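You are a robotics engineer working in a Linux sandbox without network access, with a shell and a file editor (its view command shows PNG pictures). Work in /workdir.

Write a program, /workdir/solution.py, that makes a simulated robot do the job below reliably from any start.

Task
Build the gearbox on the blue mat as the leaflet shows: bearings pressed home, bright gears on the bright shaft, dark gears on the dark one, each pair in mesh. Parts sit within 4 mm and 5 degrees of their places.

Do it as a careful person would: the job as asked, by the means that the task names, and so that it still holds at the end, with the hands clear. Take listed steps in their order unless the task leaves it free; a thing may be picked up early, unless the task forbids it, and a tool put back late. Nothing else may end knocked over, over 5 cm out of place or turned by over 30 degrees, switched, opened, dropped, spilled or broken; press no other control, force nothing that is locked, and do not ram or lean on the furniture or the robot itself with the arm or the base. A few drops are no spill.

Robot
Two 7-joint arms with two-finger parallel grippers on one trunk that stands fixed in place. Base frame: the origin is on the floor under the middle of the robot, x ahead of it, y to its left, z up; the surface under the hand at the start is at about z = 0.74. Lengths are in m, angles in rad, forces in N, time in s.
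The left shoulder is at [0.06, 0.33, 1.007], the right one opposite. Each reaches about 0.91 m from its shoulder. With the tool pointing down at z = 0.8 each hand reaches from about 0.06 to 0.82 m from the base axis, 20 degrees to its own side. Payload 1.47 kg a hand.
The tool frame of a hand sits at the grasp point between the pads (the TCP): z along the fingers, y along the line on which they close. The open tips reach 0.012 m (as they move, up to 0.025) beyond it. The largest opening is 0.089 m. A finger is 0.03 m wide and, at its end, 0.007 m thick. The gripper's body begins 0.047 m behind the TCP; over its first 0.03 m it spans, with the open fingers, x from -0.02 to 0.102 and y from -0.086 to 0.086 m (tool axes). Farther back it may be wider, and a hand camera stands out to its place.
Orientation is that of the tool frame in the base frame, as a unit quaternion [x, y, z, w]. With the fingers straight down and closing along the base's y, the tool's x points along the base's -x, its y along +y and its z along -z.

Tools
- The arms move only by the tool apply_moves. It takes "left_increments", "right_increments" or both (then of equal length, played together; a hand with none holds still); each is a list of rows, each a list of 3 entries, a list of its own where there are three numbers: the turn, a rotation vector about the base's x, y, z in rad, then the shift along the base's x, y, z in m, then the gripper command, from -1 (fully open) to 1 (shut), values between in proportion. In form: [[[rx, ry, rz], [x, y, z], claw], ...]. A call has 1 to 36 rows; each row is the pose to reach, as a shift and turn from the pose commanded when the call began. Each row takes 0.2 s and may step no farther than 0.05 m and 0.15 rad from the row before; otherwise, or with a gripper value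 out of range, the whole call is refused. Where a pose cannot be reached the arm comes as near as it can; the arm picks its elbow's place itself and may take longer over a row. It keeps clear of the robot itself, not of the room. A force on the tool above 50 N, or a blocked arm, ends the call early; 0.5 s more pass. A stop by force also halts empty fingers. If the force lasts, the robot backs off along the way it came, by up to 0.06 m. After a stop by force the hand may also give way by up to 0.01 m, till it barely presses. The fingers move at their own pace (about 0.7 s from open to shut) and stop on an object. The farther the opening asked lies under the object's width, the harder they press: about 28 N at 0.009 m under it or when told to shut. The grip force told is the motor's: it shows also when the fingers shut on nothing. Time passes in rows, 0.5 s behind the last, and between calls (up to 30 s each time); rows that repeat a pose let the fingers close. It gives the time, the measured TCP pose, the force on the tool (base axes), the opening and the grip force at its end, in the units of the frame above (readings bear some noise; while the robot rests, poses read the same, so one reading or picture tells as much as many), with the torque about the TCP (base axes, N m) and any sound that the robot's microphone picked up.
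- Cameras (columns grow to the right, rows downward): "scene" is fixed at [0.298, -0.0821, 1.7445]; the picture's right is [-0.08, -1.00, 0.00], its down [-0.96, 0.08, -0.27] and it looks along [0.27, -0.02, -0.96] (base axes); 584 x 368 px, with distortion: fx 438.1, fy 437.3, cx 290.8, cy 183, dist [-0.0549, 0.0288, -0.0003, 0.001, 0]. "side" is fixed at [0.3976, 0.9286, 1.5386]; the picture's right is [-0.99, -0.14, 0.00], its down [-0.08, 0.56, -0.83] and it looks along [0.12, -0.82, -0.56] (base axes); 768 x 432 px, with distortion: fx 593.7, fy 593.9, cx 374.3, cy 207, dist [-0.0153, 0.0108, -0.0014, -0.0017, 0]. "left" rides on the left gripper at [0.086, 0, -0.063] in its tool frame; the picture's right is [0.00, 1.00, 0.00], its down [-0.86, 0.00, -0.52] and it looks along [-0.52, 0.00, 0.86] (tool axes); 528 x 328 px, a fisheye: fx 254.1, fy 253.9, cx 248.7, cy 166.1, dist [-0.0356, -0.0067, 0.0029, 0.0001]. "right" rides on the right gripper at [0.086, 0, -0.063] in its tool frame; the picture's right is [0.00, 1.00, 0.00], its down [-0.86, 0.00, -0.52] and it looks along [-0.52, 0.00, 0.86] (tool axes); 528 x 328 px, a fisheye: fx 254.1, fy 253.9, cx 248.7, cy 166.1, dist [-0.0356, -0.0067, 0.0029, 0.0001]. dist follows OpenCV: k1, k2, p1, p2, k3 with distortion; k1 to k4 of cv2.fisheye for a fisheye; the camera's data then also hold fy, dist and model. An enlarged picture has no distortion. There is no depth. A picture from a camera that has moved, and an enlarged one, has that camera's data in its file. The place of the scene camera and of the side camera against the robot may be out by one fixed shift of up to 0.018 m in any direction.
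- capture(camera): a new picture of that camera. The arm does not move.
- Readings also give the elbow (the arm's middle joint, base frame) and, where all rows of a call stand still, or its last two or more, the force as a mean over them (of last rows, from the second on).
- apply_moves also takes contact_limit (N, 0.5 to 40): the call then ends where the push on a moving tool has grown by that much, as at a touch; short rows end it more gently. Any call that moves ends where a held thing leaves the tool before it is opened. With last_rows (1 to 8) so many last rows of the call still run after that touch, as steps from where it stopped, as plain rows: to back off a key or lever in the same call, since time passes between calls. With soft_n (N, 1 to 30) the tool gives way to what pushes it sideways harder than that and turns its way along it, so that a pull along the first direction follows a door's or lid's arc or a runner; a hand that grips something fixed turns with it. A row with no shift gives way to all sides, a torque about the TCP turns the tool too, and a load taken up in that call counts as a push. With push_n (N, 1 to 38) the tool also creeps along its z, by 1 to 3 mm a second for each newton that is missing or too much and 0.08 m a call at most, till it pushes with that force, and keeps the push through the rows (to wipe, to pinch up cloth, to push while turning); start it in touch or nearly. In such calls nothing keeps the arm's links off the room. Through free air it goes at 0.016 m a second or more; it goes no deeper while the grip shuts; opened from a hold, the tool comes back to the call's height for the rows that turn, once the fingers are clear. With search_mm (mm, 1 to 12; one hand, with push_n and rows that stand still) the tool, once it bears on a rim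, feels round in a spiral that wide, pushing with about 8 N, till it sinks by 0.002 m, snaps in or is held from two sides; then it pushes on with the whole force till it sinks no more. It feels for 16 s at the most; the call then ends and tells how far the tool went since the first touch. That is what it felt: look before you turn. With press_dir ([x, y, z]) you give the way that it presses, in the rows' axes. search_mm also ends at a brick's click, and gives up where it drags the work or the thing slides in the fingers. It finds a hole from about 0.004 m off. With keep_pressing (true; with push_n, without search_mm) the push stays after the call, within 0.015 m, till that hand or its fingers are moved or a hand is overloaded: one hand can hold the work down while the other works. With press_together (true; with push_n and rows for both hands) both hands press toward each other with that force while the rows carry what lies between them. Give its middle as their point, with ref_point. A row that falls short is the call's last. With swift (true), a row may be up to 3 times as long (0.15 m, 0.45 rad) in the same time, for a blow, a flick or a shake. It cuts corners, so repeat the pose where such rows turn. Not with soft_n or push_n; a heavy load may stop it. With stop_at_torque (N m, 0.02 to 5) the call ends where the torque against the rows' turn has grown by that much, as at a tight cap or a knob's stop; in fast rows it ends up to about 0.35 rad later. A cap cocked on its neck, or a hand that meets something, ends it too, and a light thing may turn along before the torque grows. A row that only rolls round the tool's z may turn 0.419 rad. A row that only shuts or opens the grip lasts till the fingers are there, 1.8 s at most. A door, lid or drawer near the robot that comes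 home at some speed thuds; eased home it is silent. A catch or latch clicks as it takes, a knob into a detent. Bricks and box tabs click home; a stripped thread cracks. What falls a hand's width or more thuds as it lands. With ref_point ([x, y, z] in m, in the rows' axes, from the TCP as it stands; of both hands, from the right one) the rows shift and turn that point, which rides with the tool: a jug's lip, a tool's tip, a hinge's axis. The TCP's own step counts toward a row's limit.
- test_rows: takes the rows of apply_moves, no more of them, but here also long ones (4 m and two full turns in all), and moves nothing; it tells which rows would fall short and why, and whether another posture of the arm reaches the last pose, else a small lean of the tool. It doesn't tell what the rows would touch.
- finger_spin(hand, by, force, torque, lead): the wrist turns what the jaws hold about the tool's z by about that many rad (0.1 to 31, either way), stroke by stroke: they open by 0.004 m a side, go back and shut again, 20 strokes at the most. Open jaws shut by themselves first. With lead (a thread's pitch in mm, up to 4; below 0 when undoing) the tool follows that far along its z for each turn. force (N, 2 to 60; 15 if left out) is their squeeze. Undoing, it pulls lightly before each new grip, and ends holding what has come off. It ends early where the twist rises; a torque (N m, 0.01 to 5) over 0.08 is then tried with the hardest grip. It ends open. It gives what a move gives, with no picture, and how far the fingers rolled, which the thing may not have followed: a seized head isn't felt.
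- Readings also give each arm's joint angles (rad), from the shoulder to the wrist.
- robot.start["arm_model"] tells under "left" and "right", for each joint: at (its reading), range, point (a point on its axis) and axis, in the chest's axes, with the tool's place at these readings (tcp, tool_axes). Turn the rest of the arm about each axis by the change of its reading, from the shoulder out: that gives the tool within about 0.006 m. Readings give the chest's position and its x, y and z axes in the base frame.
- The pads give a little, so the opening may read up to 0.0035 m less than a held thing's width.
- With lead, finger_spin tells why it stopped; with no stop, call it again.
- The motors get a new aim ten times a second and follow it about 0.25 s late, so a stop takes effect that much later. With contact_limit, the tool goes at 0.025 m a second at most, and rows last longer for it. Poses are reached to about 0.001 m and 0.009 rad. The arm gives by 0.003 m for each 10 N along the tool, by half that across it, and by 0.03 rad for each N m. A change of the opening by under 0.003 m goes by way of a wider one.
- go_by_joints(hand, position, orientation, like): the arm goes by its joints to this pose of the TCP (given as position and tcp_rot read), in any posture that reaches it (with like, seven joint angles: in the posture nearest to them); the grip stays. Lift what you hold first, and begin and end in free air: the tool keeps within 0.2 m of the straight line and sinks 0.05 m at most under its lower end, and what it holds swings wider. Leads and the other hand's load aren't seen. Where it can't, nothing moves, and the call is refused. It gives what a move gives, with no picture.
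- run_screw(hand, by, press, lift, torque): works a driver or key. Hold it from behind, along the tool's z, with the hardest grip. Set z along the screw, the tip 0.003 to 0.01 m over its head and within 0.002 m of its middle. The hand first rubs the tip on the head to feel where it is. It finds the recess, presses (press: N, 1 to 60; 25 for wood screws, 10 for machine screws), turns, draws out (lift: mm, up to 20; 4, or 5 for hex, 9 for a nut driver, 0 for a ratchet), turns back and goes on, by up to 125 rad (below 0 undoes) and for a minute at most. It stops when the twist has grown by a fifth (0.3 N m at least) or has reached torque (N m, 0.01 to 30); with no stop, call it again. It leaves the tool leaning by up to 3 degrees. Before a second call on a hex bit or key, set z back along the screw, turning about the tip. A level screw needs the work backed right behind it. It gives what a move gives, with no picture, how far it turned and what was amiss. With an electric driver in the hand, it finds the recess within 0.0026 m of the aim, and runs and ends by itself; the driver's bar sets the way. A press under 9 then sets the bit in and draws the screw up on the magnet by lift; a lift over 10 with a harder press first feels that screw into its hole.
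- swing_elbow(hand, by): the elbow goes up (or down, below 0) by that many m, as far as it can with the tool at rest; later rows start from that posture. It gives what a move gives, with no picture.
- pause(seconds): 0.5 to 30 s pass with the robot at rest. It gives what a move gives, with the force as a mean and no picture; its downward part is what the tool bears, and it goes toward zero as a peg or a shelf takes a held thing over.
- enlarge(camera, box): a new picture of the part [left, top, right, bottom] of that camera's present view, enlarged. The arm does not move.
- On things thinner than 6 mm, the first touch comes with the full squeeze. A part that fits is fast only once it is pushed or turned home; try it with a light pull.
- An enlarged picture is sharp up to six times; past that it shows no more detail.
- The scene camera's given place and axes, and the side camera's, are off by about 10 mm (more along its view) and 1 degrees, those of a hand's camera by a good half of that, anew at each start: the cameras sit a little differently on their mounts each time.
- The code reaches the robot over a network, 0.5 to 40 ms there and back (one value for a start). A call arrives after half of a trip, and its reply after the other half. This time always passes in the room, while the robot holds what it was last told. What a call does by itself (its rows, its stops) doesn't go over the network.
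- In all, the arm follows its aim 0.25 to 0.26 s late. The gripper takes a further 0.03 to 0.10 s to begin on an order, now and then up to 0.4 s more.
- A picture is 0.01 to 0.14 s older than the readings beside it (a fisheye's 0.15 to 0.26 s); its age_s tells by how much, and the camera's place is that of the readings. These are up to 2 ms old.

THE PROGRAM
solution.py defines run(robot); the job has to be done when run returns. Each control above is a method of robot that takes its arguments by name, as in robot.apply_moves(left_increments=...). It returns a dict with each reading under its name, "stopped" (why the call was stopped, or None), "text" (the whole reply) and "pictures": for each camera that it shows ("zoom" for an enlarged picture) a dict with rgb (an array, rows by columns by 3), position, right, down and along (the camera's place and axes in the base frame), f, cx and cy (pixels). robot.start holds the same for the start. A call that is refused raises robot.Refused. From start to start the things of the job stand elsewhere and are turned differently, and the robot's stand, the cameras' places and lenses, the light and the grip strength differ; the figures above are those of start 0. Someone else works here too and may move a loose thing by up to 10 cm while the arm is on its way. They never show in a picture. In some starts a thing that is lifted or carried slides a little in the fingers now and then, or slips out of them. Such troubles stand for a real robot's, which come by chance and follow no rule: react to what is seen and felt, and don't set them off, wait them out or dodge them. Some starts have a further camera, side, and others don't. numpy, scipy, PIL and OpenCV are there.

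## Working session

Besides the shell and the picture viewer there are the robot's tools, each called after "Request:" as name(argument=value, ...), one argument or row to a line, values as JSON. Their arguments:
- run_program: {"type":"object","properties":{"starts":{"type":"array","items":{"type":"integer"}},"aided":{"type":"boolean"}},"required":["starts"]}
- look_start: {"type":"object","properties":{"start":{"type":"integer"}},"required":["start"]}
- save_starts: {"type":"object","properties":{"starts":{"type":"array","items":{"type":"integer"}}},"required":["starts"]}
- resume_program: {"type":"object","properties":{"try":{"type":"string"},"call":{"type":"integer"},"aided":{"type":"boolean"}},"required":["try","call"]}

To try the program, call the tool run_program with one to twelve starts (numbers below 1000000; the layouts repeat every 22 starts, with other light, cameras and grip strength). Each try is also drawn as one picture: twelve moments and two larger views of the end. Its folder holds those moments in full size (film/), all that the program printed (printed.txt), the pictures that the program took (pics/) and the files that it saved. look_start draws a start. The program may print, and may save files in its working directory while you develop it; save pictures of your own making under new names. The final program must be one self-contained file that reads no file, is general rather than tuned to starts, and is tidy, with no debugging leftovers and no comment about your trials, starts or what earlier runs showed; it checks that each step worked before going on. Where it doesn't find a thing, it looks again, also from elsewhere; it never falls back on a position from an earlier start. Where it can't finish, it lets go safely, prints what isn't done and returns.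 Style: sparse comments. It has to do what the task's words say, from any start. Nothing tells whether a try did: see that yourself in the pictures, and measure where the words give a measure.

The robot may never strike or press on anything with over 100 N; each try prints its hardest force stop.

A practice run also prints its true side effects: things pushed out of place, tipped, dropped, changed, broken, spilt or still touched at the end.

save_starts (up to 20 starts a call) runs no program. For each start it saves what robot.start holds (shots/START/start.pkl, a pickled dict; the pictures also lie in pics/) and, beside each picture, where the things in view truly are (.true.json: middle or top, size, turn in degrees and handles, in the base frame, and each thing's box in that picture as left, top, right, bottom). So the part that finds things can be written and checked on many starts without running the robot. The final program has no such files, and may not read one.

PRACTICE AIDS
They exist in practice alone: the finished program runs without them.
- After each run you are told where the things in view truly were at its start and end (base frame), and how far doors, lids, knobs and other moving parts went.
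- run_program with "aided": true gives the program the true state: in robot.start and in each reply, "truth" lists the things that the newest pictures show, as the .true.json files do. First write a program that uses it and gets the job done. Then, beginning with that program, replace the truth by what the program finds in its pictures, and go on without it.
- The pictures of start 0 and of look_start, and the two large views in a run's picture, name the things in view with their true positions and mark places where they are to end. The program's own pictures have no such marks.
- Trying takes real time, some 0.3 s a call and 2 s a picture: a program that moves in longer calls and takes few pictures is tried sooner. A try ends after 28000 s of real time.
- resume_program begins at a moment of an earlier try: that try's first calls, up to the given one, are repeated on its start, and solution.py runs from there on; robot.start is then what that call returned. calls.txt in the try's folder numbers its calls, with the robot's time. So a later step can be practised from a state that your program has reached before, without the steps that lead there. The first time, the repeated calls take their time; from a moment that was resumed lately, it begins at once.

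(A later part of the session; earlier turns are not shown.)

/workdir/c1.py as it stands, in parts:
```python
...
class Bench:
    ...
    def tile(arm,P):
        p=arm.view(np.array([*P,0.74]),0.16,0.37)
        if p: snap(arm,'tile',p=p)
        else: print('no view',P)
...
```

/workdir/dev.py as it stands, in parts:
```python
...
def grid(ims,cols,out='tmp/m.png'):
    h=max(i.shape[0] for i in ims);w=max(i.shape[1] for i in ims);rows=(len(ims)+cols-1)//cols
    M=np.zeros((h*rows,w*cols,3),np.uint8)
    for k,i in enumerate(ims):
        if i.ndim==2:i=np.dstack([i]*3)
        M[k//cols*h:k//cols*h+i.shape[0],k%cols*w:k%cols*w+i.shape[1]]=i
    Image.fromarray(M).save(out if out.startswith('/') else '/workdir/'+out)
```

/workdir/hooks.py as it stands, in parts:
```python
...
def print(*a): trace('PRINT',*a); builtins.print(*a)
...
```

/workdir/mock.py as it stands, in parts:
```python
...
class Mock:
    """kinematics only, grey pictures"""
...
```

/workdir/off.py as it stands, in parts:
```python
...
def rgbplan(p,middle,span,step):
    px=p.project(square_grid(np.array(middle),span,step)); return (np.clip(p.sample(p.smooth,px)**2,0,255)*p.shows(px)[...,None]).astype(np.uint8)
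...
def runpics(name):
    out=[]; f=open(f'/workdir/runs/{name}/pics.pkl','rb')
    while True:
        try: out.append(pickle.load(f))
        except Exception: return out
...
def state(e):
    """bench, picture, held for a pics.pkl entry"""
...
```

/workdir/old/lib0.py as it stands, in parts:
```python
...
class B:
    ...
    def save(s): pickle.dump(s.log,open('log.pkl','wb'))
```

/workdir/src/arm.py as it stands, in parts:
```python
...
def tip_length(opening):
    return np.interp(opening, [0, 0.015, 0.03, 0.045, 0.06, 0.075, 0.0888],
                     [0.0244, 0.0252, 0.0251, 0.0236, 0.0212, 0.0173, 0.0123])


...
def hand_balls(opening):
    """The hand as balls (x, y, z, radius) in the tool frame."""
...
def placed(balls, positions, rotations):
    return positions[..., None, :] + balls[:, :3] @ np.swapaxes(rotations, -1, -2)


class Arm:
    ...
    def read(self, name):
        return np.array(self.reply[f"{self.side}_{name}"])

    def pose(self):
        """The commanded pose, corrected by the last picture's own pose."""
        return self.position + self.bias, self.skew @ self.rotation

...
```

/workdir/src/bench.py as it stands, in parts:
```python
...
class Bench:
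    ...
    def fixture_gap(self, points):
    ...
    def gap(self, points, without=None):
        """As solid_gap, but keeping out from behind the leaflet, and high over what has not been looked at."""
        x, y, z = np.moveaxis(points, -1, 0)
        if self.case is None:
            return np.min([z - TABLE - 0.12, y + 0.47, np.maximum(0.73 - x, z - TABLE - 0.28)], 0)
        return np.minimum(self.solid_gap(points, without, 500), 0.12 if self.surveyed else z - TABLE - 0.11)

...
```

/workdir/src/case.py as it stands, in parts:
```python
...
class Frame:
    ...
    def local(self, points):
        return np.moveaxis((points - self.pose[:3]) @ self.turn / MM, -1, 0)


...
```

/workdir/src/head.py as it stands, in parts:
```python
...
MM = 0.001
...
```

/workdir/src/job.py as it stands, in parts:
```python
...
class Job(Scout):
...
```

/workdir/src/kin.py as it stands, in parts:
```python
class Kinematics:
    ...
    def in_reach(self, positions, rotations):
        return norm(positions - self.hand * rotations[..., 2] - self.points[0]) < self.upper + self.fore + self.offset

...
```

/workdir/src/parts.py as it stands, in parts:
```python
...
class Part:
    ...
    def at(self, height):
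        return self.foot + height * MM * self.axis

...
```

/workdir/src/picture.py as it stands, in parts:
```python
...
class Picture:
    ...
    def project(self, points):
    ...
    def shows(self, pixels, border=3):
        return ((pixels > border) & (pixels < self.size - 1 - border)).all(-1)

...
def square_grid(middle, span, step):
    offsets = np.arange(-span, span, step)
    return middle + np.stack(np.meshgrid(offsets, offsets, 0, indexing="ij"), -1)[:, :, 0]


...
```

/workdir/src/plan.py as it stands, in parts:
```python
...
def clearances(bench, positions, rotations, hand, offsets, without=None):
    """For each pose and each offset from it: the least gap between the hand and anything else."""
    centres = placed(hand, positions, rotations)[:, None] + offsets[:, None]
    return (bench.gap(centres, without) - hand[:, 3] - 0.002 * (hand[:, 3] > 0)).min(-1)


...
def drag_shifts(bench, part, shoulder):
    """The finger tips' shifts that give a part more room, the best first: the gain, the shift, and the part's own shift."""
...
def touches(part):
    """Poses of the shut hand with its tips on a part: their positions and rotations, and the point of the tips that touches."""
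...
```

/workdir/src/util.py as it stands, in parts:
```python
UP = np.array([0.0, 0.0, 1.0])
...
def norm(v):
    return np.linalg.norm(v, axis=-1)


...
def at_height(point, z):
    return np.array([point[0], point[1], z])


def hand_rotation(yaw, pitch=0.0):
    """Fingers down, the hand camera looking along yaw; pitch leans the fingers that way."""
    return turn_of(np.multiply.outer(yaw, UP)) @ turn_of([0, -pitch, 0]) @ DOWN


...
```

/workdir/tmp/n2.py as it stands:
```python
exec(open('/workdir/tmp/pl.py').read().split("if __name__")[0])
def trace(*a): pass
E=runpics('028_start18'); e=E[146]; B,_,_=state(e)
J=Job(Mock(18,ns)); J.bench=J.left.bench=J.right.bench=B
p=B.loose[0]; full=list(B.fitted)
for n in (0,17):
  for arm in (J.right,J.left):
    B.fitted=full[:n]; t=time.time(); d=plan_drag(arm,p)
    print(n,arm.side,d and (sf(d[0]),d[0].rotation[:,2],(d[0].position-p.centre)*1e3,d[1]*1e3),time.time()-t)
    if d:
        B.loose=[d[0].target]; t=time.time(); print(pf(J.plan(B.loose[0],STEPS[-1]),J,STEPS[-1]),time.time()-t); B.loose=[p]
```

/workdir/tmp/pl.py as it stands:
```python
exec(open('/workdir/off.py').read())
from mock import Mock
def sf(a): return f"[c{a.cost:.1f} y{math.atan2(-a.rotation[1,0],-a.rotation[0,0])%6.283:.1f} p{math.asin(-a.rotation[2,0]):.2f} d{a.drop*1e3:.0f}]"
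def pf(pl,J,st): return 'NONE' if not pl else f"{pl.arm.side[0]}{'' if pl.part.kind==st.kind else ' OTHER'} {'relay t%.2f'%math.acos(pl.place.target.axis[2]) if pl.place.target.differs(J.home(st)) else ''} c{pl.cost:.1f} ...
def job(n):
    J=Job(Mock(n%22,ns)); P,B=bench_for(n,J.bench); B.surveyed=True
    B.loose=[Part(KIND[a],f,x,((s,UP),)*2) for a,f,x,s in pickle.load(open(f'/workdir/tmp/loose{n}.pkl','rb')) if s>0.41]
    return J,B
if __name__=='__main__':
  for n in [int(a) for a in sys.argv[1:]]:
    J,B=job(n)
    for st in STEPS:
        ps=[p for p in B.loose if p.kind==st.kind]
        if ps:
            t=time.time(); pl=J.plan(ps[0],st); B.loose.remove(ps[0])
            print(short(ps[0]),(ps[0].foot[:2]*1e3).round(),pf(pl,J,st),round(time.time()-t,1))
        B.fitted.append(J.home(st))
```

```bash
cd /workdir; cat off.py mock.py hooks.py; cat tmp/v.py; cat tmp/x_drag2.py
```

```text
import pickle,sys,glob,json
from PIL import Image
ns=globals()
for f in ('head','util','kin','picture','case','parts','bench','sight','arm','plan','scout','job'):
    try: exec(compile(open(f'/workdir/src/{f}.py').read(),f'src/{f}.py','exec'),ns)
    except FileNotFoundError: pass
np.set_printoptions(precision=2,suppress=True,linewidth=200,legacy='1.25')
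from dev import grid
def load(n,run='016'):
    L=pickle.load(open(f'/workdir/runs/{run}_start{n}/log.pkl','rb')); M={'right':Camera(),'left':Camera()}; out={}
    for e in L: out.setdefault((e['arm'],e['tag']),[]).append(Picture(e,M[e['arm']]))
    return out,M
def cal(n):
    P,M=load(n); c=pickle.load(open(f'/workdir/tmp/cal{n}.pkl','rb')); M['right'].mount=c[0]; M['left'].mount=c[1]; case=Frame(c[2]-[0,0,.054,0])
    fl=case.lay(*circle(np.array([35,-48,FLOOR]),12))[0]
    for a in M: M[a].grey=np.median(np.concatenate([e.sample(e.smooth,e.project(fl)) for e in P[a,'case']]),0)
    return P,case
def bench_for(n,B=None):
    P,c=cal(n); B=B or Bench(); B.set_case(c); B.rack=Frame(pickle.load(open(f'/workdir/tmp/rack{n}.pkl','rb'))); B.loose=[]; B.fitted=[]; return P,B
def rgbplan(p,middle,span,step):
    px=p.project(square_grid(np.array(middle),span,step)); return (np.clip(p.sample(p.smooth,px)**2,0,255)*p.shows(px)[...,None]).astype(np.uint8)
def draw(p,pts,im=None,col=(255,0,255)):
    im=p.rgb.copy() if im is None else im
    for q in p.project(pts):
        if p.shows(q,1): im[int(round(q[1])),int(round(q[0]))]=col
    return im
def truth(n):
    T={}
    for f in glob.glob(f'/workdir/shots/{n%22}/pics/*.true.json'):
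        for t in json.load(open(f))['things']: T[t['name'],tuple(np.round(t['centre'],2))]=t
    return list(T.values())
STARTS=(0,1,9,14,15,29)
def short(g): return g.kind.name.replace('bright','b').replace('dark','d').replace(' gear','').replace(' ','')+('' if g.upright else '~')
def crop(B,p,part,txt,half=None,n=180,known=None):
    q=p.project(part.centre); s=(half or max(part.kind.height*0.6,part.kind.radius*1.5))*MM*p.focus[0]/norm(p.eye-part.centre); h=n//2; k=h/s
    im=cv2.warpAffine(p.rgb,np.array([[k,0,h-k*q[0]],[0,k,h-k*q[1]]]),(n,n),flags=cv2.INTER_CUBIC)
    sh=seen_outline(B,part,p,known); pts=vis(part,p) if sh is None else sh[0]
    for u in (p.project(pts)-q)*k+h:
        if (0<u).all() and (u<n-1).all(): im[int(round(u[1])),int(round(u[0]))]=(255,0,255)
    cv2.putText(im,txt,(2,12),0,0.4,(255,255,0)); return im
KIND={k.name:k for k in KIT}
def runpics(name):
    out=[]; f=open(f'/workdir/runs/{name}/pics.pkl','rb')
    while True:
        try: out.append(pickle.load(f))
        except Exception: return out
_B=None
def state(e):
    """bench, picture, held for a pics.pkl entry"""
    global _B
    _B=_B or Bench(); B=_B
    B.case,B.mat,B.leaflet,B.rack=[None if f is None else Frame(f) for f in e['frames']]
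    mk=lambda t: Part(KIND[t[0]],t[1],t[2],t[3])
    B.loose=[mk(t) for t in e['loose']]; B.fitted=[mk(t) for t in e['fitted']]; B.surveyed=True
    c=Camera(); c.mount,c.grey=e['mount'],e['grey']
    p=Picture(dict(e,rgb=cv2.imdecode(e['jpg'],1)),c,e['opening'])
    return B,p,(mk(e['held']) if e['held'] else None)
def vis(g,p):
    a,_,s=g.outline(p.eye); return a[s>=0]
def things(e):
    T=e.get('truth') or []; return T.get('things',T) if isinstance(T,dict) else T
def trace(*a): pass
import pickle, numpy as np
from scipy.spatial.transform import Rotation as Rot
class Mock:
    """kinematics only, grey pictures"""
    class Refused(Exception): pass
    def __init__(s,n,ns):
        s.ns=ns; s.start=pickle.load(open(f'/workdir/shots/{n}/start.pkl','rb')); s.r={k:v for k,v in s.start.items() if k not in('pictures','arm_model')}; s.calls=0
        s.K={h:ns['Kinematics'](s.start['arm_model'][h],np.array(s.start['chest position']),np.eye(3)) for h in('left','right')}
    def go_by_joints(s,hand,position,orientation,like):
        q0=np.array(s.r[hand+'_joint angles']); s.calls+=1
        s.r.update({hand+'_position':position,hand+'_tcp_rot':orientation,hand+'_joint angles':like,'time':round(s.r['time']+1.5+abs(q0-like).max()*0.5,1),'stopped':None}); return dict(s.r)
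    def apply_moves(s,**k):
        s.calls+=1
        for h in('left','right'):
            rows=k.get(h+'_increments')
            if not rows: continue
            assert len(rows)<=36; P=np.array([[0,0,0]]+[r[1] for r in rows]); assert np.linalg.norm(np.diff(P,axis=0),axis=1).max()<=0.05
            p=np.array(s.r[h+'_position'])+rows[-1][1]; R=Rot.from_quat(s.r[h+'_tcp_rot']).as_matrix()
            q,_=s.K[h].postures(p,R,np.arange(-1.2,1.0,0.02))
            if len(q): s.r[h+'_joint angles']=list(q[abs(q-s.r[h+'_joint angles']).sum(1).argmin()])
            else: print('MOCK: unreachable slide',p)
            s.r.update({h+'_position':list(p),h+'_grip_width':(1-rows[-1][2])/2*0.0888,'time':round(s.r['time']+0.5+0.2*len(rows),1),'stopped':None})
        return dict(s.r)
    def cam(s,h):
        R=Rot.from_quat(s.r[h+'_tcp_rot']).as_matrix(); a=s.ns['CAMERA_AXES']@R.T
        return dict(s.start['pictures'][h],position=np.array(s.r[h+'_position'])+R@s.ns['CAMERA_PLACE'],right=a[0],down=a[1],along=a[2])
    def capture(s,camera): return {'pictures':{camera:s.cam(camera)}}
    def enlarge(s,camera,box):
        assert 0<=box[0]<box[2]<=528 and 0<=box[1]<box[3]<=328,box
        return {'pictures':{'zoom':s.cam(camera)}}
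if __name__=='__main__':
    import sys,os,time
    ns={'__name__':'sol'}; src=open('/workdir/solution.py').read(); os.chdir('/workdir/tmp'); exec(compile(src,'solution.py','exec'),ns); time.sleep=lambda t:0
    for n in sys.argv[1:]: ns['run'](Mock(int(n),ns))
import builtins, pickle, traceback
_log=open('log.txt','w'); _t0=time.time(); _S={'t':0,'n':0,'pics':0}
np.set_printoptions(precision=2,suppress=True,linewidth=250)
def _short(g): return g.kind.name.replace('bright','b').replace('dark','d').replace(' gear','').replace(' ','')+('' if g.upright else '~')
def _fmt(a):
    if isinstance(a,Part): return f"{_short(a)}@{(a.centre*1e3).round(1)}"+('' if a.axis[2]>0.999 else f"ax{a.axis}")+(f" s{a.score:.2f}x{len(a.sights)}" if a.sights else '')
    if isinstance(a,Bench): return ' '.join(f"{_short(g)}({g.centre[0]*1e3:.0f},{g.centre[1]*1e3:.0f}){g.score:.2f}{'' if g.sure else '?'}" for g in a.loose)
    if isinstance(a,Stroke): return f"[c{a.cost:.1f} yaw{math.atan2(-a.rotation[1,0],-a.rotation[0,0])%6.283:.2f} p{math.asin(-a.rotation[2,0]):.2f} o{a.opening*1e3:.0f} d{a.drop*1e3:.1f}]"
    if isinstance(a,Plan): return f"{a.arm.side} c{a.cost:.1f} {_fmt(a.pick)} {_fmt(a.place)} held{(a.pick.held.foot*1e3).round()} p{pitch_of(a.pick.held):.2f} out{(a.way_out[:2]*1e3).round()} to {(a.place.target.foot*1e3).round()} t{math.acos(a.place.target.axis[2]):.2f}"
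    if isinstance(a,(float,np.floating)): return f"{a:.2f}"
    return str(a).replace('\n',' | ')
def trace(*a): builtins.print(f"{_S['t']:.0f}s #{_S['n']} p{_S['pics']}",*map(_fmt,a),file=_log,flush=True)
def print(*a): trace('PRINT',*a); builtins.print(*a)
class _Robot:
    def __init__(s,r): s._r=r; s.start=r.start; s.Refused=r.Refused
    def __getattr__(s,name):
        f=getattr(s._r,name)
        def g(**k):
            r=f(**k); _S['n']+=1; _S['t']=r.get('time',_S['t'])
            if name in('capture','enlarge'): _S['pics']+=1
            _S['truth']=r.get('truth')
            h=[l for l in r.get('text','').splitlines() if l.startswith('heard')]
            if h or (r.get('stopped') and 'contact_limit' not in k): trace('  >',name,(r.get('stopped') or '')[:110],h)
            return r
        return g
_pic=Arm.picture
def _picture(s,*a,**k):
    p=_pic(s,*a,**k); b=s.bench
    pickle.dump(dict(jpg=cv2.imencode('.png',p.rgb)[1],position=p.place,right=p.axes[0],down=p.axes[1],along=p.axes[2],f=p.focus[0],fy=p.focus[1],cx=p.centre[0]+.5,cy=p.centre[1]+.5,model='fisheye' if p.fisheye is not None else None,dist=p.fisheye,
      opening=p.opening,arm=s.side,mount=s.camera.mount,grey=s.camera.grey,frames=[f and f.pose for f in(b.case,b.mat,b.leaflet,b.rack)],loose=[(g.kind.name,g.foot,g.axis,g.sights) for g in b.loose],fitted=[(g.kind.name,g.foot,g.axis,()) for g in b.fitted],held=s.held and (s.held.kind.name,s.held.foot,s.held.axis,()),n=_S['n'],truth=_S.get('truth')),_pk); _pk.flush()
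    T=_S.get('truth'); T=T.get('things',T) if isinstance(T,dict) else T
    if T and s.held:
        try:
            c=s.load().centre; t=min(T,key=lambda t:norm(t['centre']-c))
            if 0.002<norm(t['centre']-c)<0.03: trace('  truth',t['name'],(t['centre']-c)@s.rotation*1e3,'tilt',t.get('tilt'))
        except Exception as e: trace('truth?',repr(e),str(T)[:300])
    return p
Arm.picture=_picture; _pk=open('pics.pkl','wb')
_run=run
def run(robot):
    try: _run(_Robot(robot))
    except Exception: trace('EXC',traceback.format_exc()); builtins.print(traceback.format_exc()[-600:])
    trace('END real',time.time()-_t0,'cpu',time.process_time(),'MB',__import__('resource').getrusage(0).ru_maxrss//1000)
def restore(robot,name,p,cls=None):
    """dev: a Job in the state of picture p of an earlier run"""
    f=open(f'/workdir/runs/{name}/pics.pkl','rb'); E=[pickle.load(f) for _ in range(p)]; e=E[-1]; K={k.name:k for k in KIT}
    st=pickle.load(open(f'/workdir/shots/{int(name.split("start")[1])%22}/start.pkl','rb'))
    r=_Robot(robot); r.start=dict(robot.start); r.start.setdefault('arm_model',st['arm_model'])
    for k in('chest position','chest axes'): r.start.setdefault(k,st[k])
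    r.start['pictures']={s:robot.capture(camera=s)['pictures'][s] for s in('left','right')}
    job=(cls or Job)(r); b=job.bench; mk=lambda t:Part(K[t[0]],t[1],t[2],t[3])
    b.case,b.mat,b.leaflet,b.rack=[Frame(x) for x in e['frames']]; b.loose=[mk(t) for t in e['loose']]; b.fitted=[mk(t) for t in e['fitted']]; b.surveyed=True
    for arm in(job.right,job.left):
        own=[x for x in E if x['arm']==arm.side]
        if own: arm.camera.mount,arm.camera.grey,arm.calibrated=own[-1]['mount'],own[-1]['grey'],True
        arm.opening=min(float(arm.read('grip_width')),FULL_OPENING)
    arm=getattr(job,e['arm'])
    if e['held']:
        arm.held=mk(e['held']); arm.width=2*arm.held.kind.holds[0][0]*MM; arm.opening=max(arm.width-0.01,0)
        arm.held_look=job.load_look(arm,arm.held)[0]
    job.todo=job.todo[len(b.fitted):]; job.wanted=[s.kind for s in job.todo]; job.left.parked=True
    return job
import sys; sys.path.insert(0,'/workdir')
from off import *
ims=[]
for a in sys.argv[1:]:
    if 'start' in a: E=runpics(a); continue
    i=int(a); B,p,h=state(E[i-1]); k=520/p.rgb.shape[1]; im=cv2.resize(p.rgb,None,fx=k,fy=k,interpolation=cv2.INTER_AREA)
    def dr(g,col):
        for q in (p.project(vis(g,p))+.5)*k:
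            if 0<q[0]<im.shape[1]-1 and 0<q[1]<im.shape[0]-1: im[int(q[1]),int(q[0])]=col
    if h: dr(h.carried(*p.tool()),(255,0,255))
    for g in B.loose: dr(g,(0,255,255))
    cv2.putText(im,f'p{i}',(4,16),0,0.6,(255,255,0)); ims.append(im)
grid(ims,3)
import os
def _mode():
    for k in range(99):
        try: os.close(os.open(f'/workdir/tmp/lock{k}',os.O_CREAT|os.O_EXCL)); return k
        except FileExistsError: pass
def _tr(c):
    T=_S.get('truth'); T=T.get('things',T) if isinstance(T,dict) else T
    t=min(T,key=lambda t:norm(t['centre']-c)); return np.array(t['centre']),t
def _stroke(job,c,top,theta,way,along,lat,press,length,pitch=0):
    arm=job.use(job.right); best=None
    for yaw in (theta,theta+math.pi):
        R=hand_rotation(yaw%6.283,pitch if yaw==theta else -pitch)
        p=at_height(c,top)+along*MM*heading(theta)+lat*MM*heading(theta+math.pi/2)+tip_length(0.0)*UP
        j,cost=arm.stroke(p,R,0.05)
        if j is not None and (best is None or cost<best.cost): best=Stroke(cost,p,R,j,0.05,0.0,None,None)
    arm.set_opening(0.0)
    if not arm.hover_height or norm(arm.rotation-best.rotation).max()>0.01: arm.hover(best)
    arm.picture(c,0.05); down=best.position-arm.pose()[0]
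    s=arm.slide(at_height(down,0),(down[2]+0.004)*UP,(-0.008*UP,0.001),contact_limit=2)
    z=(arm.read('position')-best.position)*1e3
    arm.slide((-press*MM*UP,0.001),(length*MM*heading(way),0.001),np.zeros(3),np.zeros(3))
    f=arm.read('ft_force'); arm.picture(c,0.05); c1,t1=_tr(c)
    arm.back_to_hover((0.004*UP,0.001)); arm.picture(c,0.06); c2,t2=_tr(c)
    trace('STROKE th%.0f way%.0f al%.0f lat%.0f press%.1f len%.0f pitch%.2f'%(math.degrees(theta),math.degrees(way),along,lat,press,length,pitch),'touch',bool(s),z,'F',f,'under',(c1-c)*1e3,t1.get('tilt'),'after',(c2-c)*1e3,t2.get('tilt'),t2.get('turn'))
    return c2,t2
def _run(robot):
    mode=_mode()%4; job=Job(robot); job.survey(); B=job.bench; r=math.radians
    ds=sorted(job.usable(DOWEL),key=lambda p:-p.centre[1]); top=ds[0].at(20)[2]; press=(1.0,1.5,0.7,2.0)[mode]
    job.observe(job.look_at(ds[0])); c=ds[0].centre; B.loose.remove(ds[0])
    for k in range(3):
        c,t=_stroke(job,c,top,r(45),r(35 if k==0 else 0),6,3.5 if k==0 else 0,press,8) if k==0 else _stroke(job,c,top,r(20),r(10),6,0,press,8)
        if t.get('tilt',0)>20: break
    job.observe(job.look_at(ds[1])); c=ds[1].centre; B.loose=[p for p in B.loose if p.kind is not DOWEL]
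    for th,way,al,lat,pitch in ((0,0,6,3.5,0),(0,180,-6,0,0),(0,20,0,0,0),(0,180,-8,3.5,0),(90,0,0,0,0),(0,180,0,0,0)):
        c,t=_stroke(job,c,top,r(th+10),r(way+10),al,lat,press,8,pitch)
        if t.get('tilt',0)>20: break
    if t.get('tilt',0)<20: c,t=_stroke(job,c,top,r(100),r(100),11,0,1.5,18)
    if t.get('tilt',0)>20:
        trace('lying',t)
        for way,al in ((0,0),(180,-4),(0,6)):
            c,t=_stroke(job,c,top-0.01,r(10),r(way+10),al,0,press,2*(12-abs(al)))
```

```bash
cd /workdir; sed -i 's/plan_drag(arm,p)/plan_drag(arm,p,[])/' tmp/n2.py; timeout 500 python tmp/n2.py
```

```text
0 right None 1.0958030223846436
0 left None 0.8302688598632812
17 right None 4.208631277084351
17 left None 3.969099998474121
```

```bash
cd /workdir; cat > tmp/n3.py <<'EOF'
exec(open('/workdir/tmp/pl.py').read().split("if __name__")[0])
def trace(*a): pass
E=runpics('028_start18'); e=E[146]; B,pic,_=state(e)
J=Job(Mock(18,ns)); J.bench=J.left.bench=J.right.bench=B
p=B.loose[0]; full=list(B.fitted); print(p.kind.name,p.centre,B.case.local(p.centre),B.case.pose,len(full))
B.fitted=[]
print([(round(g,2),(s*1e3).round(1)) for g,s,m in drag_shifts(B,p,J.right.kinematics.points[0])])
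pos,rot,pads=touches(p); hand=hand_balls(0.0)
gaps=clearances(B,pos,rot,hand,np.array([0,0.006,0.014,0.03,0.05])[:,None]*UP,p).min(1)
ok=(gaps>0.001)&J.right.kinematics.in_reach(pos,rot)
print(len(pos),ok.sum())
for i in np.nonzero(ok)[0][:60]: print(i,'yaw%.2f'%(math.atan2(-rot[i][1,0],-rot[i][0,0])%6.283),rot[i][:,2],pads[i]*1e3,'%.1f'%(gaps[i]*1e3))
# plan view
cells=square_grid(at_height(p.centre,0),0.06,0.0002)
im=np.zeros(cells.shape[:2]+(3,),np.uint8)
for k,h in enumerate((0.02,0.037,0.045)):
    im[...,k]=(B.fixture_gap(cells+(B.case.pose[2]+h)*UP)<0)*200
im[norm((cells-p.centre)[...,:2])<0.005]=255
Image.fromarray(np.hstack([im[::-1,::-1],cv2.resize(rgbplan(pic,at_height(p.centre,p.at(20)[2]),0.06,0.0002)[::-1,::-1],im.shape[:2])])).save('tmp/m.png')
print(p.foot,p.at(20))
EOF
timeout 500 python tmp/n3.py
```

```text
dowel [ 0.66 -0.1   0.75] [57.16 31.08 10.  ] [ 0.6  -0.13  0.74  0.  ] 18
[(0.37, array([4. , 6.9, 0. ])), (0.24, array([2.1, 7.7, 0. ])), (0.22, array([5.7, 5.7, 0. ])), (0.09, array([6.9, 4. , 0. ])), (0.09, array([0., 8., 0.]))]
1744 12
120 yaw0.52 [ 0.  0. -1.] [11.  -4.5 24.4] 1.3
197 yaw0.92 [ 0.  0. -1.] [11.   0.  24.4] 1.4
223 yaw1.05 [ 0.  0. -1.] [11.   2.  24.4] 1.7
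248 yaw1.18 [ 0.  0. -1.] [11.   2.  24.4] 1.3
249 yaw1.18 [ 0.  0. -1.] [11.   4.5 24.4] 1.8
274 yaw1.31 [ 0.  0. -1.] [11.   4.5 24.4] 1.5
704 yaw3.67 [ 0.  0. -1.] [-11.    4.5  24.4] 1.3
777 yaw4.06 [ 0.  0. -1.] [-11.    0.   24.4] 1.4
801 yaw4.19 [ 0.  0. -1.] [-11.   -2.   24.4] 1.7
825 yaw4.32 [ 0.  0. -1.] [-11.   -4.5  24.4] 1.8
826 yaw4.32 [ 0.  0. -1.] [-11.   -2.   24.4] 1.3
850 yaw4.45 [ 0.  0. -1.] [-11.   -4.5  24.4] 1.5
[ 0.66 -0.1   0.74] [ 0.66 -0.1   0.76]
```

View /workdir/tmp/m.png

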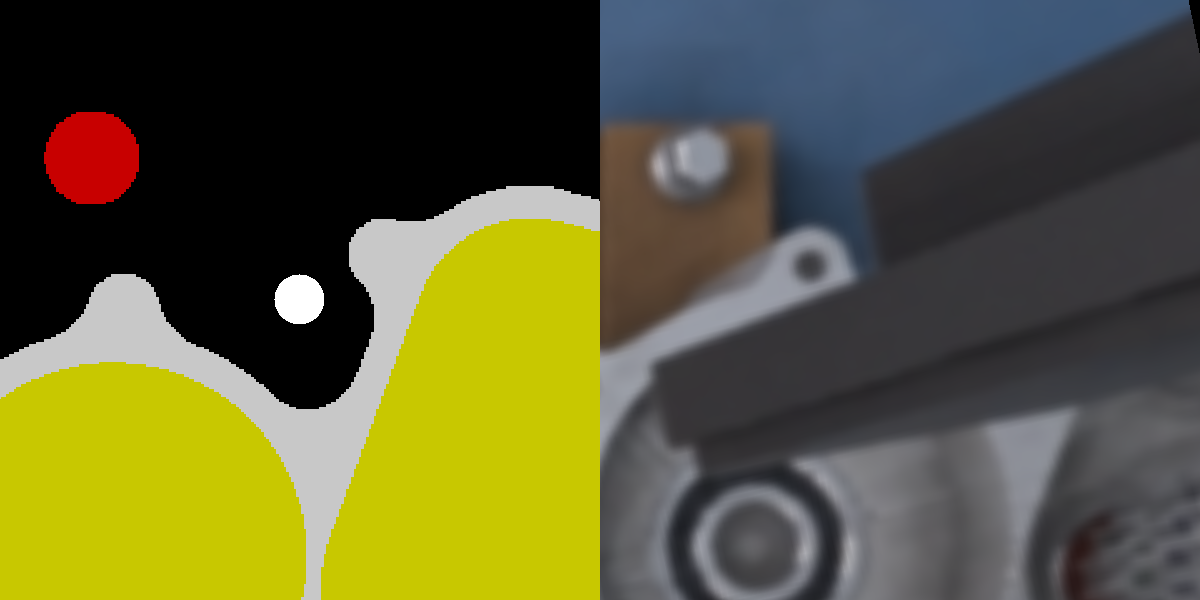

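```bash
cd /workdir; cat > tmp/n4.py <<'EOF'
exec(open('/workdir/tmp/pl.py').read().split("if __name__")[0])
def trace(*a): pass
E=runpics('028_start18'); e=E[146]; B,pic,_=state(e)
J=Job(Mock(18,ns)); J.bench=J.left.bench=J.right.bench=B
p=B.loose[0]; full=list(B.fitted); hand=hand_balls(0.0); top=p.at(20)
for n in (0,17):
  B.fitted=full[:n]
  for al in (6,7,8,9,10):
    best=[]
    for yaw in np.arange(0,6.28,0.065):
        R=hand_rotation(yaw)
        pads=np.array([(s*al*MM,y*MM,tip_length(0.0)) for s in(1,-1) for y in np.arange(-5,5.1,1)])
        pos=top-pads@R.T
        g=B.gap(placed(hand,pos,np.tile(R,(len(pos),1,1))),p)-hand[:,3]-0.002*(hand[:,3]>0)
        i=g.min(1).argmax(); best.append((g[i].min()*1e3,yaw,pads[i]*1e3,hand[g[i].argmin()]*1e3))
    for lo,hi in((0,3),(3,7)):
        b=max([x for x in best if lo<=x[1]<hi],key=lambda x:x[0]); print(n,al,'gap %.1f yaw %.2f'%b[:2],b[2],b[3])
ims=[]
for run,ps in (('031_start18',None),):
    E=runpics(run)
    for i,e in enumerate(E):
        if e['frames'][3] is None: continue
        B,pic,_=state(e)
        if pic.shows(pic.project(top),10):
            cells=square_grid(at_height(top,B.case.pose[2]+0.054),0.05,0.0003)
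            im=rgbplan(pic,at_height(top,B.case.pose[2]+0.054),0.05,0.0003)
            g=B.fixture_gap(cells-0.005*UP); im[(g>0)&(g<0.0004)]=(255,0,255); im=np.ascontiguousarray(im[::-1,::-1]); cv2.putText(im,str(i),(4,16),0,0.6,(255,255,0)); ims.append(im)
print(len(ims)); grid(ims[:12],4)
EOF
timeout 500 python tmp/n4.py; grep STROKE runs/031_start*/log.txt | head -40 | cut -c1-220
```

```text
0 6 gap 0.9 yaw 1.56 [ 6.   5.  24.4] [15.  -7.  22.4  0. ]
0 6 gap 0.9 yaw 4.75 [-6.  -5.  24.4] [  4.  -8. -18.  10.]
0 7 gap 0.9 yaw 1.56 [ 7.   5.  24.4] [ -4.   8. -18.  10.]
0 7 gap 0.9 yaw 4.68 [-7.  -5.  24.4] [  4.  -8. -18.  10.]
0 8 gap 1.2 yaw 1.43 [ 8.   5.  24.4] [15.  -7.  22.4  0. ]
0 8 gap 1.1 yaw 4.62 [-8.  -5.  24.4] [  4.  -8. -18.  10.]
0 9 gap 1.8 yaw 1.36 [ 9.   5.  24.4] [15.  -7.  22.4  0. ]
0 9 gap 1.4 yaw 4.55 [-9.  -5.  24.4] [  4.  -8. -18.  10.]
0 10 gap 1.8 yaw 1.30 [10.   5.  24.4] [15.  -7.  22.4  0. ]
0 10 gap 1.8 yaw 4.49 [-10.   -5.   24.4] [  4.  -8. -18.  10.]
17 6 gap 0.2 yaw 1.50 [ 6.   4.  24.4] [15.  -7.  22.4  0. ]
17 6 gap 0.3 yaw 4.68 [-6.  -5.  24.4] [-15. -47. -53.   6.]
17 7 gap 0.8 yaw 1.50 [ 7.   5.  24.4] [15.  -7.  22.4  0. ]
17 7 gap 0.9 yaw 4.68 [-7.  -5.  24.4] [-15. -47. -53.   6.]
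17 8 gap 1.2 yaw 1.43 [ 8.   5.  24.4] [15.  -7.  22.4  0. ]
17 8 gap 1.1 yaw 4.62 [-8.  -5.  24.4] [  4.  -8. -18.  10.]
17 9 gap 1.8 yaw 1.36 [ 9.   5.  24.4] [15.  -7.  22.4  0. ]
17 9 gap 1.4 yaw 4.55 [-9.  -5.  24.4] [  4.  -8. -18.  10.]
17 10 gap 1.8 yaw 1.30 [10.   5.  24.4] [15.  -7.  22.4  0. ]
17 10 gap 1.8 yaw 4.49 [-10.   -5.   24.4] [  4.  -8. -18.  10.]
14
runs/031_start18/log.txt:96s #44 p19 STROKE th45 way35 al6 lat4 press0.7 len8 pitch0.00 touch True [ 0.07  0.16 -0.  ] F [-0.7 -0.3  3.2] under [ 57.54 -74.92  -3.9 ] 0 after [3.54 3.08 0.1 ] 0 None
runs/031_start18/log.txt:109s #51 p22 STROKE th20 way10 al6 lat0 press0.7 len8 pitch0.00 touch True [ 0.06 -0.45 -0.  ] F [-0.7  0.5  0.9] under [ 54. -78.  -4.] 0 after [1. 0. 0.] 0 None
runs/031_start18/log.txt:118s #57 p25 STROKE th20 way10 al6 lat0 press0.7 len8 pitch0.00 touch True [ 0.46  0.05 -0.  ] F [-1.4 -0.6  3.6] under [7. 0. 0.] 1 after [6. 0. 0.] 0 None
runs/031_start18/log.txt:132s #66 p29 STROKE th10 way10 al6 lat4 press0.7 len8 pitch0.00 touch True [-0.44 -0.89  0.1 ] F [0.1 0.4 1.2] under [20.06 63.   -3.9 ] 0 after [4.06 1.   0.1 ] 0 None
runs/031_start18/log.txt:141s #72 p32 STROKE th10 way190 al-6 lat0 press0.7 len8 pitch0.00 touch True [-1.29  0.04  0.3 ] F [-0.4 -1.1  0.7] under [-2.  0.  0.] 0 after [-2.  0.  0.] 0 None
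runs/031_start18/log.txt:151s #78 p35 STROKE th10 way30 al0 lat0 press0.7 len8 pitch0.00 touch True [ 0.1 -0.8  0.1] F [-0.4 -1.5  2.5] under [4. 3. 0.] 1 after [3. 4. 0.] 0 None
runs/031_start18/log.txt:160s #84 p38 STROKE th10 way190 al-8 lat4 press0.7 len8 pitch0.00 touch True [ 0.09  0.54 -0.1 ] F [ 0.8  1.2 -0.7] under [2. 1. 0.] 0 after [2. 1. 0.] 0 None
runs/031_start18/log.txt:172s #91 p41 STROKE th100 way10 al0 lat0 press0.7 len8 pitch0.00 touch True [-0.2  0.5 -0. ] F [-1.6  0.7  2.6] under [13. 57. -4.] 0 after [2. 1. 0.] 0 None
runs/031_start18/log.txt:184s #98 p44 STROKE th10 way190 al0 lat0 press0.7 len8 pitch0.00 touch True [-0.8 -0.3 -0.1] F [0.3 0.6 2.4] under [-3. -1.  0.] 1 after [-4. -1.  0.] 0 None
runs/031_start18/log.txt:198s #105 p47 STROKE th100 way100 al11 lat0 press1.5 len18 pitch0.00 touch True [-0.69  0.07 -0.1 ] F [ 2.4 -8.2  3.8] under [0. 4. 1.] 17 after [1. 1. 0.] 0 None
runs/031_start40/log.txt:129s #58 p25 STROKE th45 way35 al6 lat4 press2.0 len8 pitch0.00 touch True [ 0.17 -0.65  3.52] F [ 0.2 -0.1  0. ] under [ 58.74 -75.84  -3.98] 0 after [ 0.74 -0.84  0.02] 0 None
runs/031_start40/log.txt:140s #65 p28 STROKE th20 way10 al6 lat0 press2.0 len8 pitch0.00 touch True [ 0.76 -1.35 26.12] F [0.9 0.7 1.2] under [0. 0. 0.] 0 after [0. 0. 0.] 0 None
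runs/031_start40/log.txt:148s #71 p31 STROKE th20 way10 al6 lat0 press2.0 len8 pitch0.00 touch True [-0.34  0.65 25.92] F [-0.8  2.6 -0.9] under [0. 0. 0.] 0 after [0. 0. 0.] 0 None
runs/031_start40/log.txt:162s #80 p35 STROKE th10 way10 al6 lat4 press2.0 len8 pitch0.00 touch True [ 0.08 -0.72  0.12] F [-1.4 -0.1  3.6] under [ 7.98 -0.13  0.02] 1 after [ 7.98 -0.13  0.02] 0 None
runs/031_start40/log.txt:172s #86 p38 STROKE th10 way190 al-6 lat0 press2.0 len8 pitch0.00 touch True [0.71 0.44 0.12] F [1.2 2.  4.4] under [-4. -1.  0.] 1 after [-5. -1.  0.] 0 None
runs/031_start40/log.txt:181s #92 p41 STROKE th10 way30 al0 lat0 press2.0 len8 pitch0.00 touch True [ 1.1  -0.9  -0.08] F [-0.4 -1.   2.9] under [6. 3. 0.] 2 after [5. 3. 0.] 0 None
runs/031_start40/log.txt:190s #98 p44 STROKE th10 way190 al-8 lat4 press2.0 len8 pitch0.00 touch True [-0.11 -1.46 -0.18] F [1.5 0.2 3.4] under [-6. -1.  0.] 1 after [-6. -1.  0.] 0 None
runs/031_start40/log.txt:202s #105 p47 STROKE th100 way10 al0 lat0 press2.0 len8 pitch0.00 touch True [ 0.1   0.   -0.08] F [0.3 0.1 3.3] under [9. 2. 0.] 0 after [8. 1. 0.] 0 None
runs/031_start40/log.txt:215s #112 p50 STROKE th10 way190 al0 lat0 press2.0 len8 pitch0.00 touch True [ 1.6  -1.1  -0.08] F [ 1.4 -0.5  3.6] under [-5. -1.  0.] 1 after [-6. -1.  0.] 0 None
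runs/031_start40/log.txt:229s #119 p53 STROKE th100 way100 al11 lat0 press1.5 len18 pitch0.00 touch True [ 0.41 -0.73  0.02] F [ 0.6 -4.   4.6] under [-1.  9.  1.] 17 after [-1.  5.  0.] 0 None
runs/031_start62/log.txt:102s #45 p19 STROKE th45 way35 al6 lat4 press1.5 len8 pitch0.00 touch True [ 0.37 -0.22 -0.25] F [-0.7  0.4  3.4] under [ 58.33 -75.9   -4.05] 0 after [ 7.33  3.1  -0.05] 0 None
runs/031_start62/log.txt:116s #52 p22 STROKE th20 way10 al6 lat0 press1.5 len8 pitch0.00 touch True [ 0.26 -1.35 -0.35] F [-1.6 -1.4  4.5] under [7. 2. 0.] 1 after [7. 2. 0.] 0 None
runs/031_start62/log.txt:125s #58 p25 STROKE th20 way10 al6 lat0 press1.5 len8 pitch0.00 touch True [-0.04 -0.55  0.25] F [-0.8 -0.7  2.9] under [5. 0. 0.] 1 after [5. 0. 0.] 0 None
runs/031_start62/log.txt:139s #67 p29 STROKE th10 way10 al6 lat4 press1.5 len8 pitch0.00 touch True [ 0.42 -0.3  -0.25] F [-0.5 -0.9  2.7] under [ 7.62  0.49 -0.05] 1 after [ 6.62  0.49 -0.05] 0 None
runs/031_start62/log.txt:149s #73 p32 STROKE th10 way190 al-6 lat0 press1.5 len8 pitch0.00 touch True [ 0.31 -1.16  0.05] F [ 0.8 -0.4  2.7] under [-5. -2.  0.] 0 after [-5. -2.  0.] 0 None
runs/031_start62/log.txt:158s #79 p35 STROKE th10 way30 al0 lat0 press1.5 len8 pitch0.00 touch True [-0.2  -1.   -0.25] F [-1.9 -0.5  3.6] under [5. 3. 0.] 0 after [5. 3. 0.] 0 None
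runs/031_start62/log.txt:168s #85 p38 STROKE th10 way190 al-8 lat4 press1.5 len8 pitch0.00 touch True [ 0.39 -0.36 -0.05] F [ 1.2 -0.7  2.6] under [-6. -1.  0.] 0 after [-7. -1.  0.] 0 None
runs/031_start62/log.txt:180s #92 p41 STROKE th100 way10 al0 lat0 press1.5 len8 pitch0.00 touch True [-0.1  -0.6  -0.15] F [-0.8 -0.2  3.4] under [8. 2. 0.] 1 after [8. 2. 0.] 0 None
runs/031_start62/log.txt:192s #99 p44 STROKE th10 way190 al0 lat0 press1.5 len8 pitch0.00 touch True [ 0.7  -0.6   0.05] F [ 1.2 -0.1  3.8] under [-6. -1.  0.] 1 after [-7. -2.  0.] 0 None
runs/031_start62/log.txt:206s #106 p47 STROKE th100 way100 al11 lat0 press1.5 len18 pitch0.00 touch True [ 0.71 -0.13  0.05] F [-0.8 -4.2  3.8] under [0. 8. 1.] 25 after [-1.  5.  0.] 0 None
runs/031_start84/log.txt:99s #45 p19 STROKE th45 way35 al6 lat4 press1.0 len8 pitch0.00 touch True [-0.1  -0.86  2.61] F [ 0.6 -0.9  0.9] under [ 58.46 -75.74  -3.89] 0 after [ 0.46 -0.74  0.11] 0 None
runs/031_start84/log.txt:110s #52 p22 STROKE th20 way10 al6 lat0 press1.0 len8 pitch0.00 touch True [ 0.56 -0.55 26.31] F [-0.5 -0.4 -0.1] under [0. 0. 0.] 0 after [0. 0. 0.] 0 None
runs/031_start84/log.txt:118s #58 p25 STROKE th20 way10 al6 lat0 press1.0 len8 pitch0.00 touch True [ 0.26 -0.15 26.11] F [-0.3  0.   0.7] under [0. 0. 0.] 0 after [0. 0. 0.] 0 None
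runs/031_start84/log.txt:133s #67 p29 STROKE th10 way10 al6 lat4 press1.0 len8 pitch0.00 touch True [ 0.33 -0.35 -0.09] F [-0.3  0.1  2.4] under [21.23 62.64 -3.89] 0 after [6.23 0.64 0.11] 0 None
runs/031_start84/log.txt:143s #73 p32 STROKE th10 way190 al-6 lat0 press1.0 len8 pitch0.00 touch True [ 1.11 -0.06 -0.19] F [1.1 0.7 3.2] under [-3. -2.  0.] 1 after [-4. -2.  0.] 0 None
runs/031_start84/log.txt:152s #79 p35 STROKE th10 way30 al0 lat0 press1.0 len8 pitch0.00 touch True [ 1.1  -0.9   0.11] F [-0.6 -0.9  3.4] under [4. 2. 0.] 1 after [4. 2. 0.] 0 None
runs/031_start84/log.txt:161s #85 p38 STROKE th10 way190 al-8 lat4 press1.0 len8 pitch0.00 touch True [ 0.29 -0.66  0.21] F [0.5 1.9 2.1] under [-4.  0.  0.] 1 after [-4. -1.  0.] 0 None
runs/031_start84/log.txt:173s #92 p41 STROKE th100 way10 al0 lat0 press1.0 len8 pitch0.00 touch True [1.1  0.2  0.21] F [-0.9  0.9  3.2] under [4. 1. 1.] 16 after [1. 0. 0.] 0 None
runs/031_start84/log.txt:185s #99 p44 STROKE th10 way190 al0 lat0 press1.0 len8 pitch0.00 touch True [0.1  0.6  0.11] F [0.7 0.6 2.4] under [-5. -1.  0.] 1 after [-5. -1.  0.] 0 None
runs/031_start84/log.txt:199s #106 p47 STROKE th100 way100 al11 lat0 press1.5 len18 pitch0.00 touch True [ 0.81 -0.23  0.01] F [ 1.8 -2.   1.7] under [-2. 15.  0.] 1 after [-2. 15.  0.] 0 None
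```

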